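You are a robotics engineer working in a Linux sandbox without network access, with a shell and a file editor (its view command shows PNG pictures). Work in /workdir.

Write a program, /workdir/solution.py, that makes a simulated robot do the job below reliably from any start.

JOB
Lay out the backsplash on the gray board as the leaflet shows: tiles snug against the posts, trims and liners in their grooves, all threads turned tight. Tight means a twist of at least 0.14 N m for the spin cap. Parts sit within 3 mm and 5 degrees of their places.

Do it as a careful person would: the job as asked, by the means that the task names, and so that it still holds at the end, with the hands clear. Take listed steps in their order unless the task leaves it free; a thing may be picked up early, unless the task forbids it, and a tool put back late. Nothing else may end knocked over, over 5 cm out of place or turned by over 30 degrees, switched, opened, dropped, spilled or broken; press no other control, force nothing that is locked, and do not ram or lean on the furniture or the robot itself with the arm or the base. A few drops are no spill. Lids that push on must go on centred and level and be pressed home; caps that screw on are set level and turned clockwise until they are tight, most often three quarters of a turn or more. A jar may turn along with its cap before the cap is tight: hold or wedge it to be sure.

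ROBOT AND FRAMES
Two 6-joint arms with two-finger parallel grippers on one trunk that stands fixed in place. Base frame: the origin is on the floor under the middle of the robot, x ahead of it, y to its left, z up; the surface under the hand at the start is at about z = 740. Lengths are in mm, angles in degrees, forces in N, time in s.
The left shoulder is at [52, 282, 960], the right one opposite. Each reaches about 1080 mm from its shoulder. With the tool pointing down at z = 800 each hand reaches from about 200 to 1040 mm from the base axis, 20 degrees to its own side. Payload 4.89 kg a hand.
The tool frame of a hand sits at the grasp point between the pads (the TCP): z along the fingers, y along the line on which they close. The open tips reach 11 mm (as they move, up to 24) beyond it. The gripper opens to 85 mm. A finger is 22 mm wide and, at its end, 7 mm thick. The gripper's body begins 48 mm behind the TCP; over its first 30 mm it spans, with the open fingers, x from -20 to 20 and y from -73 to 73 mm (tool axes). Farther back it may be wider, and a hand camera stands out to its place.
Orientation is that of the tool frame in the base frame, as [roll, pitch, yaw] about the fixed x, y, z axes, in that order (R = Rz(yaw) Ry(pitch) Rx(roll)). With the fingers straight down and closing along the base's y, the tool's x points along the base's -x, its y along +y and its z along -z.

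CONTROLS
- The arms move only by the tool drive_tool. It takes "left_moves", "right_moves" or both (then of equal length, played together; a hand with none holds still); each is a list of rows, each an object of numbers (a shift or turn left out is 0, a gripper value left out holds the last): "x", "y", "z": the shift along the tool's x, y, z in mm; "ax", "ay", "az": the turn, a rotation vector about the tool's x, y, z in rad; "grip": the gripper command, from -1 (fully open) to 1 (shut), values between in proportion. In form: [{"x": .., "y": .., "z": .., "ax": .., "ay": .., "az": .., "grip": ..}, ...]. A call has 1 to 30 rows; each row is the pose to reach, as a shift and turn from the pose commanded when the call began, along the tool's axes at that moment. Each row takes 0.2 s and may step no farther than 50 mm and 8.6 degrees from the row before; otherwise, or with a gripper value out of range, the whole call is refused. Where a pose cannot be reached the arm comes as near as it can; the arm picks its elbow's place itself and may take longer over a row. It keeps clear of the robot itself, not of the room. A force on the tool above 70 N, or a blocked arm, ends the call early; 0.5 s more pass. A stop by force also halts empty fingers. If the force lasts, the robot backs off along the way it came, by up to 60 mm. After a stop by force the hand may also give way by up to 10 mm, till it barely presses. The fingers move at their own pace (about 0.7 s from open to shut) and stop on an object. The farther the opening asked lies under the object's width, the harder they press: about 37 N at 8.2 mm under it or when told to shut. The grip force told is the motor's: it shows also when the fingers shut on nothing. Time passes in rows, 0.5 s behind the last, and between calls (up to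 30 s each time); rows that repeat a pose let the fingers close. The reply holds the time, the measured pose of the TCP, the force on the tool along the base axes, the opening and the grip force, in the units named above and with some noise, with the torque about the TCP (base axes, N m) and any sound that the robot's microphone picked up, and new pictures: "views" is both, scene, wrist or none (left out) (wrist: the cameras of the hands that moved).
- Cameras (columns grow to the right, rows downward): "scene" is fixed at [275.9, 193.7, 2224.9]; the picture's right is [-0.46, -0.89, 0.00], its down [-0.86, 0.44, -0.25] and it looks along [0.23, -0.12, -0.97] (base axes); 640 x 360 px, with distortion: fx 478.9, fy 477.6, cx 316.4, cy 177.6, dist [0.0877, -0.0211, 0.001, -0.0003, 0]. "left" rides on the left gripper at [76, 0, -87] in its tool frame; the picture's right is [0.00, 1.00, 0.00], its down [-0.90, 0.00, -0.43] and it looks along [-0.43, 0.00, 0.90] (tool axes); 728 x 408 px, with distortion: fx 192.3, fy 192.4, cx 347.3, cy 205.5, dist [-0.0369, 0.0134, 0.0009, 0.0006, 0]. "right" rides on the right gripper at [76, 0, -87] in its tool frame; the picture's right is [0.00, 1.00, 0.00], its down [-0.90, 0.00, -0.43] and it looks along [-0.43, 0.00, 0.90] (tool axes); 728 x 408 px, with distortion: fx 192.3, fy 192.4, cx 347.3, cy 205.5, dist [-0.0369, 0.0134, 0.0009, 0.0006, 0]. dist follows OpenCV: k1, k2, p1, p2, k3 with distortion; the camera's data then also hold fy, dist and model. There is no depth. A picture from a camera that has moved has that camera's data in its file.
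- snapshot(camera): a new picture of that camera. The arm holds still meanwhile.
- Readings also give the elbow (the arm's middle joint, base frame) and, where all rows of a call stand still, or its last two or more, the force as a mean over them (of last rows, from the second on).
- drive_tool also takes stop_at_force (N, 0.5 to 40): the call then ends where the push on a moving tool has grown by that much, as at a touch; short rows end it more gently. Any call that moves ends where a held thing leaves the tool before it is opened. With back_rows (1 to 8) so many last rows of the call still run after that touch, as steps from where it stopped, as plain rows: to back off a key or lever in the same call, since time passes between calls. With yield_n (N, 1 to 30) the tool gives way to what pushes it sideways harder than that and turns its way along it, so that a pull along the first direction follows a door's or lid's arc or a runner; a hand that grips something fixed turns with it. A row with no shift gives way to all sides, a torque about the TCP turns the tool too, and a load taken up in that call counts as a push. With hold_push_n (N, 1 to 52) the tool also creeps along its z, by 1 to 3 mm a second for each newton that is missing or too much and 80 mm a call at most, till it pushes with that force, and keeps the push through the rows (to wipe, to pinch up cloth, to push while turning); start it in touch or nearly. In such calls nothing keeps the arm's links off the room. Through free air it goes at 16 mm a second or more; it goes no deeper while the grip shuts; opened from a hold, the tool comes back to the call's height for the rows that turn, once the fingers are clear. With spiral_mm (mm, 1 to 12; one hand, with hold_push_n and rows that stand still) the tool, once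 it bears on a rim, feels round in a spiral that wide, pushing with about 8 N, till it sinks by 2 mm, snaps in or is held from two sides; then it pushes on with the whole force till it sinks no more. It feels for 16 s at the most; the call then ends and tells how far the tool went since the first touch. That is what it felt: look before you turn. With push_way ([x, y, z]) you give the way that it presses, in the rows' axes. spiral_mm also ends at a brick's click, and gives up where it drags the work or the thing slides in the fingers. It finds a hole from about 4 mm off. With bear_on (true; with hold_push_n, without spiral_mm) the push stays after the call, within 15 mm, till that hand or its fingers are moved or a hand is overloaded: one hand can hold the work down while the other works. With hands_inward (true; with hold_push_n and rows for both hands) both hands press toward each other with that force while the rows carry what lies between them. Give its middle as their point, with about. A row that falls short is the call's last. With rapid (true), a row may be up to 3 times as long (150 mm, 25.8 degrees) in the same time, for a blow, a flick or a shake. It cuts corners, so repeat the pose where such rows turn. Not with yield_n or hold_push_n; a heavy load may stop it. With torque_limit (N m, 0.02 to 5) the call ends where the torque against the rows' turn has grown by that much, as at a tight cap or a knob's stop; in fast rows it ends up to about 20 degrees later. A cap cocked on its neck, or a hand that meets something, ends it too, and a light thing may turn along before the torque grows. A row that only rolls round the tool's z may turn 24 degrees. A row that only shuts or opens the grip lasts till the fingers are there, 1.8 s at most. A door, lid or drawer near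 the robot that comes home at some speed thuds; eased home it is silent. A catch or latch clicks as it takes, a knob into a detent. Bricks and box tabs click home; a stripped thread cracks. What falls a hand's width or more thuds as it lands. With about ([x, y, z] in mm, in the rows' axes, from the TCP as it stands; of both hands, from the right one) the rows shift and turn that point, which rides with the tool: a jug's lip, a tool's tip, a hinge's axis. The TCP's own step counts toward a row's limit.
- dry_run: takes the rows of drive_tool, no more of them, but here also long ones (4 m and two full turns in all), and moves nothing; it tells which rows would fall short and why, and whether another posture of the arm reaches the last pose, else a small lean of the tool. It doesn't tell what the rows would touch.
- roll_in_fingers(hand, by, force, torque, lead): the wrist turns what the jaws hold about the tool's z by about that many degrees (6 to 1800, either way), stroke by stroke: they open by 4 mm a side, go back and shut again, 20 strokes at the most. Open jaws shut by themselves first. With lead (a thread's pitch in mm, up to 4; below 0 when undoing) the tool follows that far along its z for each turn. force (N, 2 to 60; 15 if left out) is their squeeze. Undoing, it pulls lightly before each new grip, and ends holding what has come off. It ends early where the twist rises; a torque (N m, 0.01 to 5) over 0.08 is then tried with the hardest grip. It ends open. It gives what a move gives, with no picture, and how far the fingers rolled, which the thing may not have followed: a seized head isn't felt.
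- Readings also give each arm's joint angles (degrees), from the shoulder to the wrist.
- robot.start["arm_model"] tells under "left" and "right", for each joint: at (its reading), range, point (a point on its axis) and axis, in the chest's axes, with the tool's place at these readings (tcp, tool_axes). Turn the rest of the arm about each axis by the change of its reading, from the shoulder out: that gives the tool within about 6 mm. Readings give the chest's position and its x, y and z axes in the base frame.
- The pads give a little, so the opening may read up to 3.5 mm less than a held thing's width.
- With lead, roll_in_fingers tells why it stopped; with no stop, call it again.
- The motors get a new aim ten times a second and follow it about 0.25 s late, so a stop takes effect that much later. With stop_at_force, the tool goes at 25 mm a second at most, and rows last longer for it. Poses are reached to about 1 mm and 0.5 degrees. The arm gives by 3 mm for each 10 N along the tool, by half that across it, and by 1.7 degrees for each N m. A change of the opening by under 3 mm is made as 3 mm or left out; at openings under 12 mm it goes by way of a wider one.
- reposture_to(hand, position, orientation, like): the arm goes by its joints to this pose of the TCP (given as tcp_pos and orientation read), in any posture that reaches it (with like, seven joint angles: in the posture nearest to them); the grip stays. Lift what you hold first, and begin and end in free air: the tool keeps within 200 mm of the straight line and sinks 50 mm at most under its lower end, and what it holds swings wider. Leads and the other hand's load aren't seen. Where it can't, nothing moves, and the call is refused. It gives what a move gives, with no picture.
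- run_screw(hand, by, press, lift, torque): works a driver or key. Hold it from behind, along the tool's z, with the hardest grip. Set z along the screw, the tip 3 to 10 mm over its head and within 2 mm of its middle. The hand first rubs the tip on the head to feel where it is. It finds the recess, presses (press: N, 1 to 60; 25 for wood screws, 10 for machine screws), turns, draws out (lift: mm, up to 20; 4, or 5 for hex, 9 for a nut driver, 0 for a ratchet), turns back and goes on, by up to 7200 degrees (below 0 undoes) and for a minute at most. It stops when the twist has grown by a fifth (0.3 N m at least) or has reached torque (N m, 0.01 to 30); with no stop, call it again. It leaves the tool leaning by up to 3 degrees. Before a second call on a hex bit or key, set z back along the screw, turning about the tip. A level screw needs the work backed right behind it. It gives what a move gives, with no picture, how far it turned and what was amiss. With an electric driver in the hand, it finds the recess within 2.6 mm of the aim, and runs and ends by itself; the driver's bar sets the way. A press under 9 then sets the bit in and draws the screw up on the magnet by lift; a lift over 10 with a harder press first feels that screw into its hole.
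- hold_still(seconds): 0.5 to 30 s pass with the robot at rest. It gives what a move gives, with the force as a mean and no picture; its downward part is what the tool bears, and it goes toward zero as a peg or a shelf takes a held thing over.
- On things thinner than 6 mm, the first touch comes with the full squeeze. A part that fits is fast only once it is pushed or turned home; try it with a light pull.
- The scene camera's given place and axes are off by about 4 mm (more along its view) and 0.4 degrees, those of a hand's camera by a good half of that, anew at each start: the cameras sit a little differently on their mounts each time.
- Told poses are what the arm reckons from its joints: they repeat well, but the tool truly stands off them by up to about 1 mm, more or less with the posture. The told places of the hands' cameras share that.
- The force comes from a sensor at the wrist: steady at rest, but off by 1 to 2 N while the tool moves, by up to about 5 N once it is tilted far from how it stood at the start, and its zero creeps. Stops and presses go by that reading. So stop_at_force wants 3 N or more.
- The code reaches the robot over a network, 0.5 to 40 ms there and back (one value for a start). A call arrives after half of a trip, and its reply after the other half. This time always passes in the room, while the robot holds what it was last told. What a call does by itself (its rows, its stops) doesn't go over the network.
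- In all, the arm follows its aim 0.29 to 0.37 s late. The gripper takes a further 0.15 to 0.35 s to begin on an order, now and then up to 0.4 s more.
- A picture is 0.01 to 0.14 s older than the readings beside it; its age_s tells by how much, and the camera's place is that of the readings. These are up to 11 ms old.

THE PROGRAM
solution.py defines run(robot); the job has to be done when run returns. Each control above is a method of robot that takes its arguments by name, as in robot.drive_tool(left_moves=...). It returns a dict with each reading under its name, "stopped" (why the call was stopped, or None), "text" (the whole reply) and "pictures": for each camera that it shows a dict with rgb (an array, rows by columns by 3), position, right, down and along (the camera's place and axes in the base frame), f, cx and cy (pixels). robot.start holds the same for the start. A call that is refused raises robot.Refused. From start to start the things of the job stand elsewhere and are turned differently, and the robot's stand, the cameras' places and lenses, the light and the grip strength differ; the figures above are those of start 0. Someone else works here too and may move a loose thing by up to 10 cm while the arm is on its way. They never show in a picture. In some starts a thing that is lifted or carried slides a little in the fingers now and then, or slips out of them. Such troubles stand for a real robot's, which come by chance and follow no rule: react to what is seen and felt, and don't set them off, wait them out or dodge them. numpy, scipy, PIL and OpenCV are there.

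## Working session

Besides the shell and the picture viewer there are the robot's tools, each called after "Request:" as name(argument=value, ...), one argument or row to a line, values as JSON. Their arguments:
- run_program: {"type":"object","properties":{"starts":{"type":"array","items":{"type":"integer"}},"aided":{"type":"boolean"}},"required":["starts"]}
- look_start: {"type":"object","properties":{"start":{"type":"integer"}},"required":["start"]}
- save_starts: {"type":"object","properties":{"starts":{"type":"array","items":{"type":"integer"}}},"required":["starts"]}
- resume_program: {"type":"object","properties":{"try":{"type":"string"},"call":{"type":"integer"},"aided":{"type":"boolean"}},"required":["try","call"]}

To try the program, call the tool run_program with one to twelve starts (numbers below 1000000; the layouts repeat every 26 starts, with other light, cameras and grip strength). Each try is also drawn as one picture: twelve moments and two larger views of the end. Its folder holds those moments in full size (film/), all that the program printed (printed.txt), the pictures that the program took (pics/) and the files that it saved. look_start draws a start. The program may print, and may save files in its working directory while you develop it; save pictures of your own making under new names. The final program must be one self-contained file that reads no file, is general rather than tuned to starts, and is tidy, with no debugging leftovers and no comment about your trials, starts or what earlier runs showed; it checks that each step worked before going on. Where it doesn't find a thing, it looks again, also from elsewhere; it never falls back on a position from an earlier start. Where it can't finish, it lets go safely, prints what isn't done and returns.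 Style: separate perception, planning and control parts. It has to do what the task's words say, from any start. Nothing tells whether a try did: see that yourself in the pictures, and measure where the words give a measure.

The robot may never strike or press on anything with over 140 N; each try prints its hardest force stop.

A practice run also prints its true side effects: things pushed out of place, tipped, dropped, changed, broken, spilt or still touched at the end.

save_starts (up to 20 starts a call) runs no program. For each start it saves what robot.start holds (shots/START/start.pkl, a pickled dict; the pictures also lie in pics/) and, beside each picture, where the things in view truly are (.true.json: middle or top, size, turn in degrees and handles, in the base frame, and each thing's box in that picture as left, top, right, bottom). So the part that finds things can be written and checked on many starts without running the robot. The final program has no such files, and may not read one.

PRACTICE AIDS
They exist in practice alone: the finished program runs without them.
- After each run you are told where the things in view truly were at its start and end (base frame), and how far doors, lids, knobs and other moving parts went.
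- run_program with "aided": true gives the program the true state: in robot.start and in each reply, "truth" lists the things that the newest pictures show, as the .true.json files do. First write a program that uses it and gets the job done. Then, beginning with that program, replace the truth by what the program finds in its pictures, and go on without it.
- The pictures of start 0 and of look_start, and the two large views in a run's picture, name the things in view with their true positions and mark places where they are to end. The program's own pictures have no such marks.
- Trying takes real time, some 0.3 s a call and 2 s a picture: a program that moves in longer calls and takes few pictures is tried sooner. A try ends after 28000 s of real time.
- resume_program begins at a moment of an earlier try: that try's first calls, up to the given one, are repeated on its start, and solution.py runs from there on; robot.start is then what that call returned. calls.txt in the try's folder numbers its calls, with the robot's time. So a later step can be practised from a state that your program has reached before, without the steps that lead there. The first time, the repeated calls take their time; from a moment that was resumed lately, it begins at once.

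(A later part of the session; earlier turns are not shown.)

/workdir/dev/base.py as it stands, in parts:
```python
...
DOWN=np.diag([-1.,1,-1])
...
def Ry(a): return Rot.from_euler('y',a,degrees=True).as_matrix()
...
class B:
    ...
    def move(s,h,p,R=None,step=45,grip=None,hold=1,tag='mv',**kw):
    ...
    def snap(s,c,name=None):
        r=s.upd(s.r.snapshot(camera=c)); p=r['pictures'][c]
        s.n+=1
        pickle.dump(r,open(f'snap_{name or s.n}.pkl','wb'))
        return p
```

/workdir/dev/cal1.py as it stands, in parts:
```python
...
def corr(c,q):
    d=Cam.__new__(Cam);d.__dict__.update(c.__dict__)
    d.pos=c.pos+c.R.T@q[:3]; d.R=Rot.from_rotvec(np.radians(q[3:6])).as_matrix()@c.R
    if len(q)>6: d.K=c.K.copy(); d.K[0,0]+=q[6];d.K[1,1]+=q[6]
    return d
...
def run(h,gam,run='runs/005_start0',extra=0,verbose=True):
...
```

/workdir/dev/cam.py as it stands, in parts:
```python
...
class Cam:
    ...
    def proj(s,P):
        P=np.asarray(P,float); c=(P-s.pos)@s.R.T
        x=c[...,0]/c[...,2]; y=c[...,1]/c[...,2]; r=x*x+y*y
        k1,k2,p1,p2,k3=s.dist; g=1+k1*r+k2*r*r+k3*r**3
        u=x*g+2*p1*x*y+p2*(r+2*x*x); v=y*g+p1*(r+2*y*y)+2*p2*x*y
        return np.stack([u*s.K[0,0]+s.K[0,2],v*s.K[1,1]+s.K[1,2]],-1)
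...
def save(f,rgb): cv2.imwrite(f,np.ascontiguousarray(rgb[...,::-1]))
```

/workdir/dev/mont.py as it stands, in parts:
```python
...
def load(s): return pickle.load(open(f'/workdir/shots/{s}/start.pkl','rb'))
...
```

View /workdir/tmp/a.png

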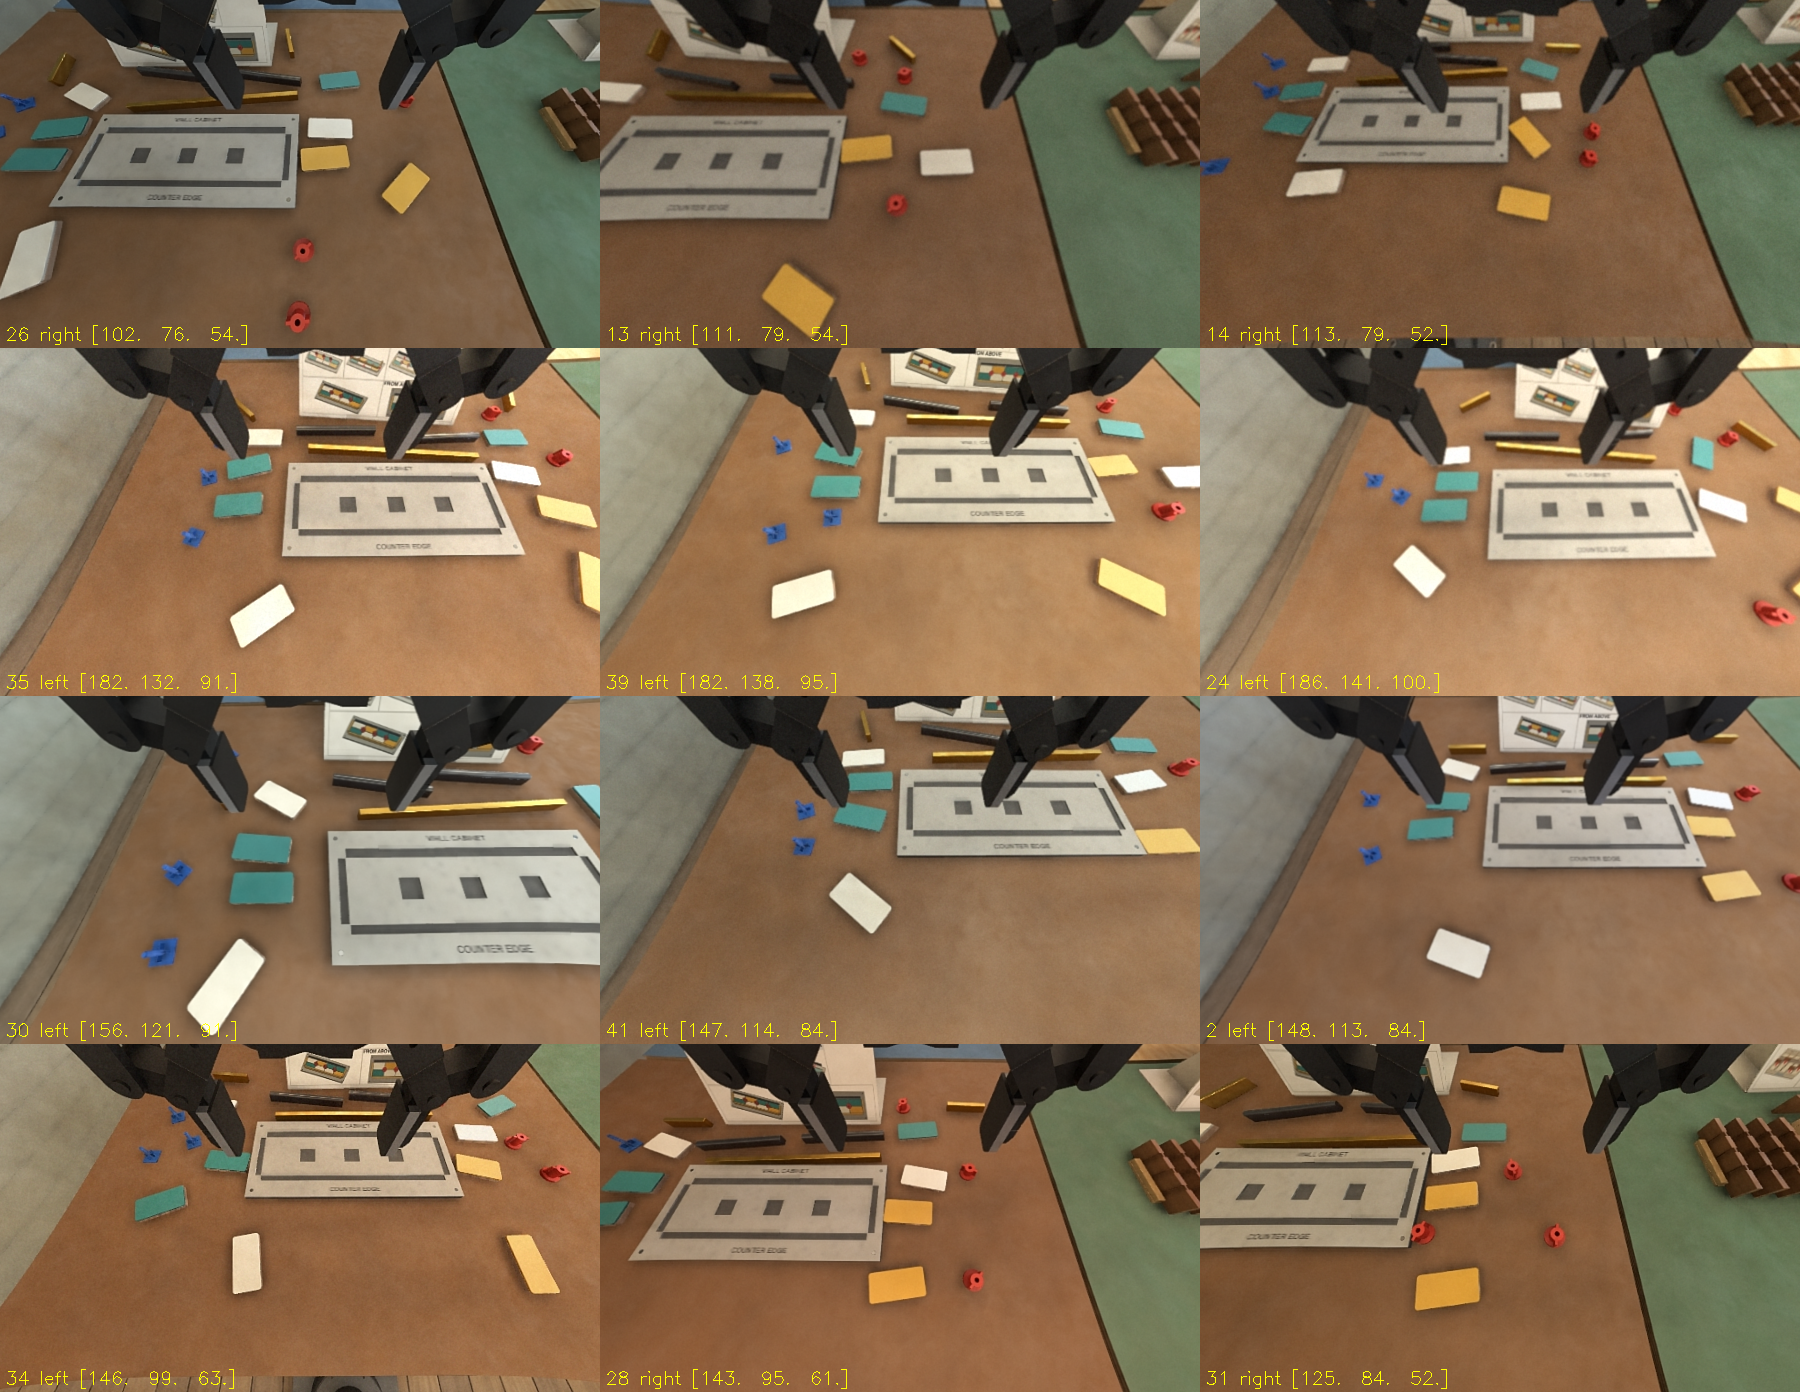

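```bash
mkdir -p /workdir/src; cd /workdir; cat > src/a_geom.py <<'E'
"""Lays out the backsplash: posts, two rows of tiles, spin caps, trims and liners.

The file has four parts: geometry, perception, planning and control; run() is at the end.
Lengths are in mm, angles in degrees. A pose is a 4 x 4 matrix in the robot's base frame.
"""
import itertools

import cv2
import numpy as np
from scipy import ndimage
from scipy.spatial.transform import Rotation

# ======================================================================================
# Geometry: poses, the parts, the board and the gripper
# ======================================================================================

TABLE_Z = 740.0
BOARD_THICKNESS = 12.0
RECESS_DEPTH = 3.0
TILE_PITCH = 103.0
UP = np.array([0.0, 0.0, 1.0])


def pose(position=(0, 0, 0), yaw=0.0, rotation=None):
    result = np.eye(4)
    result[:3, :3] = turn('z', yaw) if rotation is None else rotation
    result[:3, 3] = position
    return result


def turn(axes, angles):
    return Rotation.from_euler(axes, angles, degrees=True).as_matrix()


def inverse(frame):
    return pose(-frame[:3, :3].T @ frame[:3, 3], rotation=frame[:3, :3].T)


def apply(frame, points):
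    return np.asarray(points, float) @ frame[:3, :3].T + frame[:3, 3]


def shifted(frame, shift):
    """The frame moved along the base axes."""
    return pose(frame[:3, 3] + shift, rotation=frame[:3, :3])


def nudged(frame, step):
    """The frame shifted along and turned about its own axes."""
    return frame @ pose(step[:3], rotation=Rotation.from_rotvec(step[3:], degrees=True).as_matrix())


def step_between(first, second):
    """The step for which nudged(first, step) is the second frame."""
    relative = inverse(first) @ second
    return np.r_[relative[:3, 3], Rotation.from_matrix(relative[:3, :3]).as_rotvec(degrees=True)]


def yaw_of(frame):
    return np.degrees(np.arctan2(frame[1, 0], frame[0, 0]))


def tilt_of(frame):
    return np.degrees(np.arccos(np.clip(frame[2, 2], -1, 1)))


def wrap(angle, period=360.0):
    return (angle + period / 2) % period - period / 2


def unit(vectors):
    return vectors / np.maximum(np.linalg.norm(vectors, axis=-1, keepdims=True), 1e-9)


def rectangle(length, width, radius=0.0):
    """The corners of a rectangle, counter-clockwise, rounded if a radius is given."""
    corners = []
    for index, (x, y) in enumerate(((1, 1), (-1, 1), (-1, -1), (1, -1))):
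        for angle in np.radians(90 * index + np.linspace(0, 90, 4 if radius else 1)):
            corners.append((x * (length / 2 - radius) + radius * np.cos(angle),
                            y * (width / 2 - radius) + radius * np.sin(angle)))
    return np.array(corners)


def circle(diameter, sides=32):
    angles = np.linspace(0, 2 * np.pi, sides, endpoint=False)
    return diameter / 2 * np.c_[np.cos(angles), np.sin(angles)]


class Prism:
    """A convex outline drawn out along z (or along x, with the outline in y and z)."""

    def __init__(self, outline, low, high, along='z'):
        order = [0, 1, 2] if along == 'z' else [2, 0, 1]
        count = len(outline)
        side = unit(np.roll(outline, -1, 0) - outline)
        normals = np.vstack([np.c_[side[:, 1], -side[:, 0], np.zeros(count)], -UP, UP])[:, order]
        self.corners = np.vstack([np.c_[outline, np.full(count, z)] for z in (low, high)])[:, order]
        self.normals = normals
        self.offsets = (normals * self.corners[list(range(count + 1)) + [count]][
            list(range(count)) + [0, count]]).sum(1)
        self.edges = []
        for i in range(count):
            j = (i + 1) % count
            self.edges += [(i, j, i, count), (count + i, count + j, i, count + 1), (j, count + j, i, j)]

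    def entry(self, origin, rays):
        """The multiple of each ray at which it enters the prism; infinite where it misses."""
        rate = rays @ self.normals.T
        reach = (self.offsets - self.normals @ origin) / np.where(abs(rate) < 1e-9, 1e-9, rate)
        first = np.where(rate < -1e-9, reach, 0).max(-1)
        last = np.where(rate < -1e-9, np.inf, reach).min(-1)
        return np.where(first < last, first, np.inf)


def box(x, y, z):
    """A prism between the given bounds."""
    return Prism(rectangle(x[1] - x[0], y[1] - y[0]) + [np.mean(x), np.mean(y)], *z)


class Solid:
    """A union of prisms, with points spread along their edges."""

    def __init__(self, prisms, spacing=2.0):
        self.prisms = prisms
        self.corners = np.vstack([prism.corners for prism in prisms])
        rows = []
        for prism in prisms:
            for start, end, first, second in prism.edges:
                start, span = prism.corners[start], prism.corners[end] - prism.corners[start]
                count = max(1, round(np.linalg.norm(span) / spacing))
                rows += [(start + span * (k + 0.5) / count, unit(span), prism.normals[first],
                          prism.normals[second]) for k in range(count)]
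        self.points, self.tangents, self.first, self.second = np.array(rows).transpose(1, 0, 2)

    def entry(self, frame, origin, rays):
        origin, rays = apply(inverse(frame), origin), rays @ frame[:3, :3]
        return np.min([prism.entry(origin, rays) for prism in self.prisms], axis=0)
E
cat > dev/t1.py <<'E'
import sys; sys.path.insert(0,'/workdir/dev')
exec(open('/workdir/src/a_geom.py').read())
from cam import *
from cal1 import corr
Q={'left':np.array([-0.38,0.06,-1.07+1.5,0.03,0.07,-0.04]),'right':np.array([1.43,-0.55,3.9-.9,0.03,0.37,-0.1])}
Q['left'][1]+=.7;Q['right'][1]-=.4
def L(n):
    r=pickle.load(open(f'/workdir/runs/006_start0/snap_{n}.pkl','rb'));h=list(r['pictures'])[0];return corr(Cam(r['pictures'][h]),Q[h])
def over(n,S,F,w=60,sc=5):
    c=L(n);o=apply(inverse(F),c.pos);vis=((S.first*(o-S.points)).sum(1)>0)|((S.second*(o-S.points)).sum(1)>0)
    sil=((S.first*(o-S.points)).sum(1)>0)!=((S.second*(o-S.points)).sum(1)>0)
    vis&=sil|((S.first*S.second).sum(1)<.9)
    W=apply(F,S.points);vis&=S.entry(F,c.pos,W-c.pos)>.999
    p=c.proj(W[vis]);m=c.proj(apply(F,FOC)).round().astype(int)
    im=cv2.warpAffine(c.rgb,np.array([[sc,0,-(m[0]-w)*sc],[0,sc,-(m[1]-w)*sc]],float),(2*w*sc,2*w*sc),flags=cv2.INTER_CUBIC)
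    for q in (p-m+w)*sc: cv2.circle(im,tuple(q.round().astype(int).tolist()),1,(0,255,0),-1)
    return im[::-1,::-1]
post=Solid([box((-17,17),(-17,17),(0,3)),box((-11,11),(-1.2,1.2),(3,13)),box((-1.2,1.2),(-11,11),(3,13)),Prism(circle(8,16),3,37)])
cap=Solid([Prism(circle(38),0,4),Prism(circle(22),4,27),box((-17,17),(-2,2),(4,25))])
liner=Solid([Prism(np.array([(-8,0),(8,0),(8,19),(5.5,22.5),(0,24),(-5.5,22.5),(-8,19)],float),-101.5,101.5,'x')])
trim=Solid([box((-51.5,51.5),(-6,6),(0,24))])
tile=Solid([Prism(rectangle(100,50,5),0,12)])
FOC=[0,0,14]
r1=[over('post_s',post,pose([655,512,740],-70)),over('post_b',post,pose([655,512,740],-70)),over('cap_s',cap,pose([410,-208,740],94))]
r2=[over('cap_b',cap,pose([410,-208,740],94))]
FOC=[-95,0,14];r2+=[over('liner_s',liner,pose([901,-96,740],80),30,10)]
FOC=[-30,0,14];r2+=[over('trim_d',trim,pose([930,453,770],12))]
save('/workdir/tmp/a.png',np.vstack([np.hstack(r1),np.hstack(r2)]))
E
python3 dev/t1.py
```

```text
(no output)
```

View /workdir/tmp/a.png

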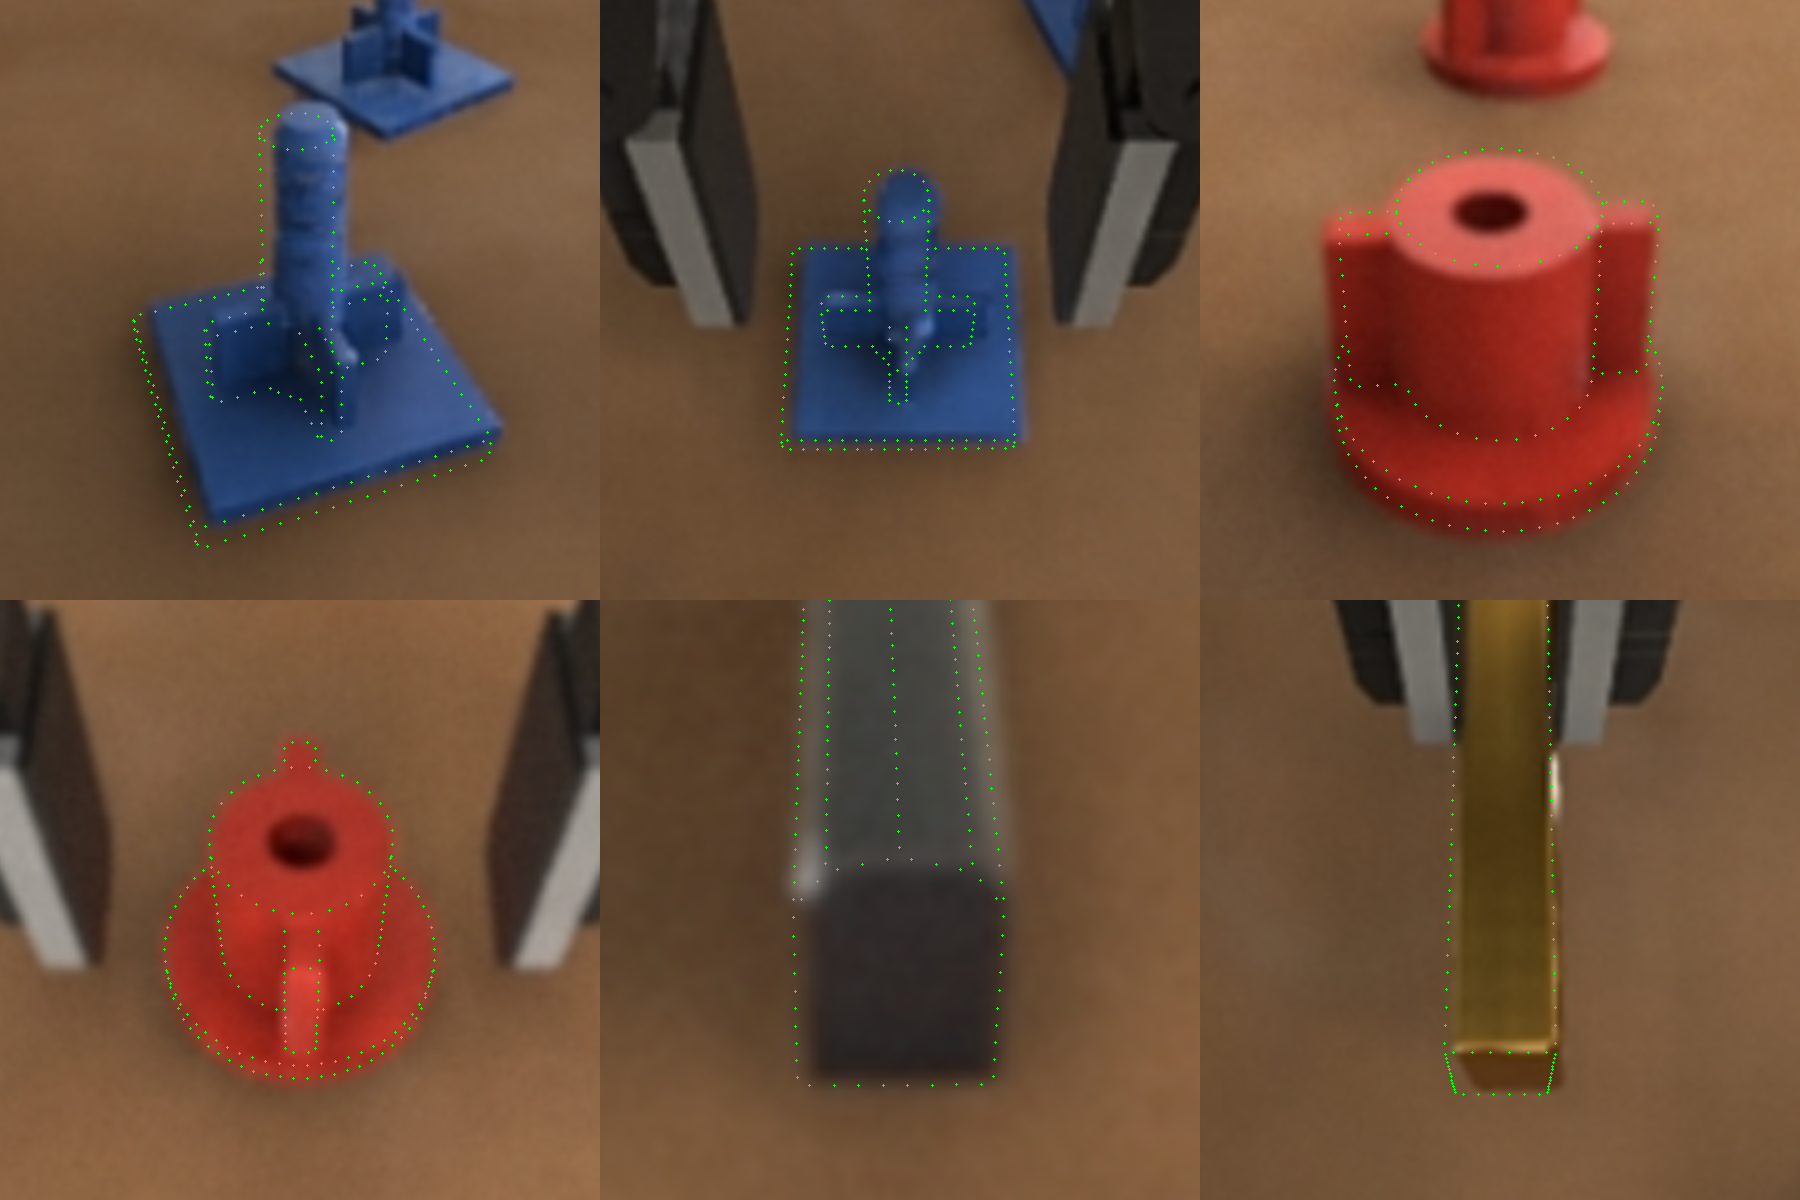

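```bash
cd /workdir; cat dev/base.py > solution.py; cat >> solution.py <<'E'
def run(robot):
    b=B(robot); b.rep=lambda *a:None
    k=0
    for x in (540,740,900):
        for h,s in(('left',1),('right',-1)):
            b.move(h,[x,s*330,990],DOWN); b.snap(h,f'sv{k}'); k+=1
    b.move('right',[600,-400,990],DOWN)
    b.move('left',[860,50,960],Ry(-25)@DOWN); b.snap('left','leaf')
    b.move('left',[700,50,900],DOWN); b.snap('left','mid')
E
```

```text
(no output)
```

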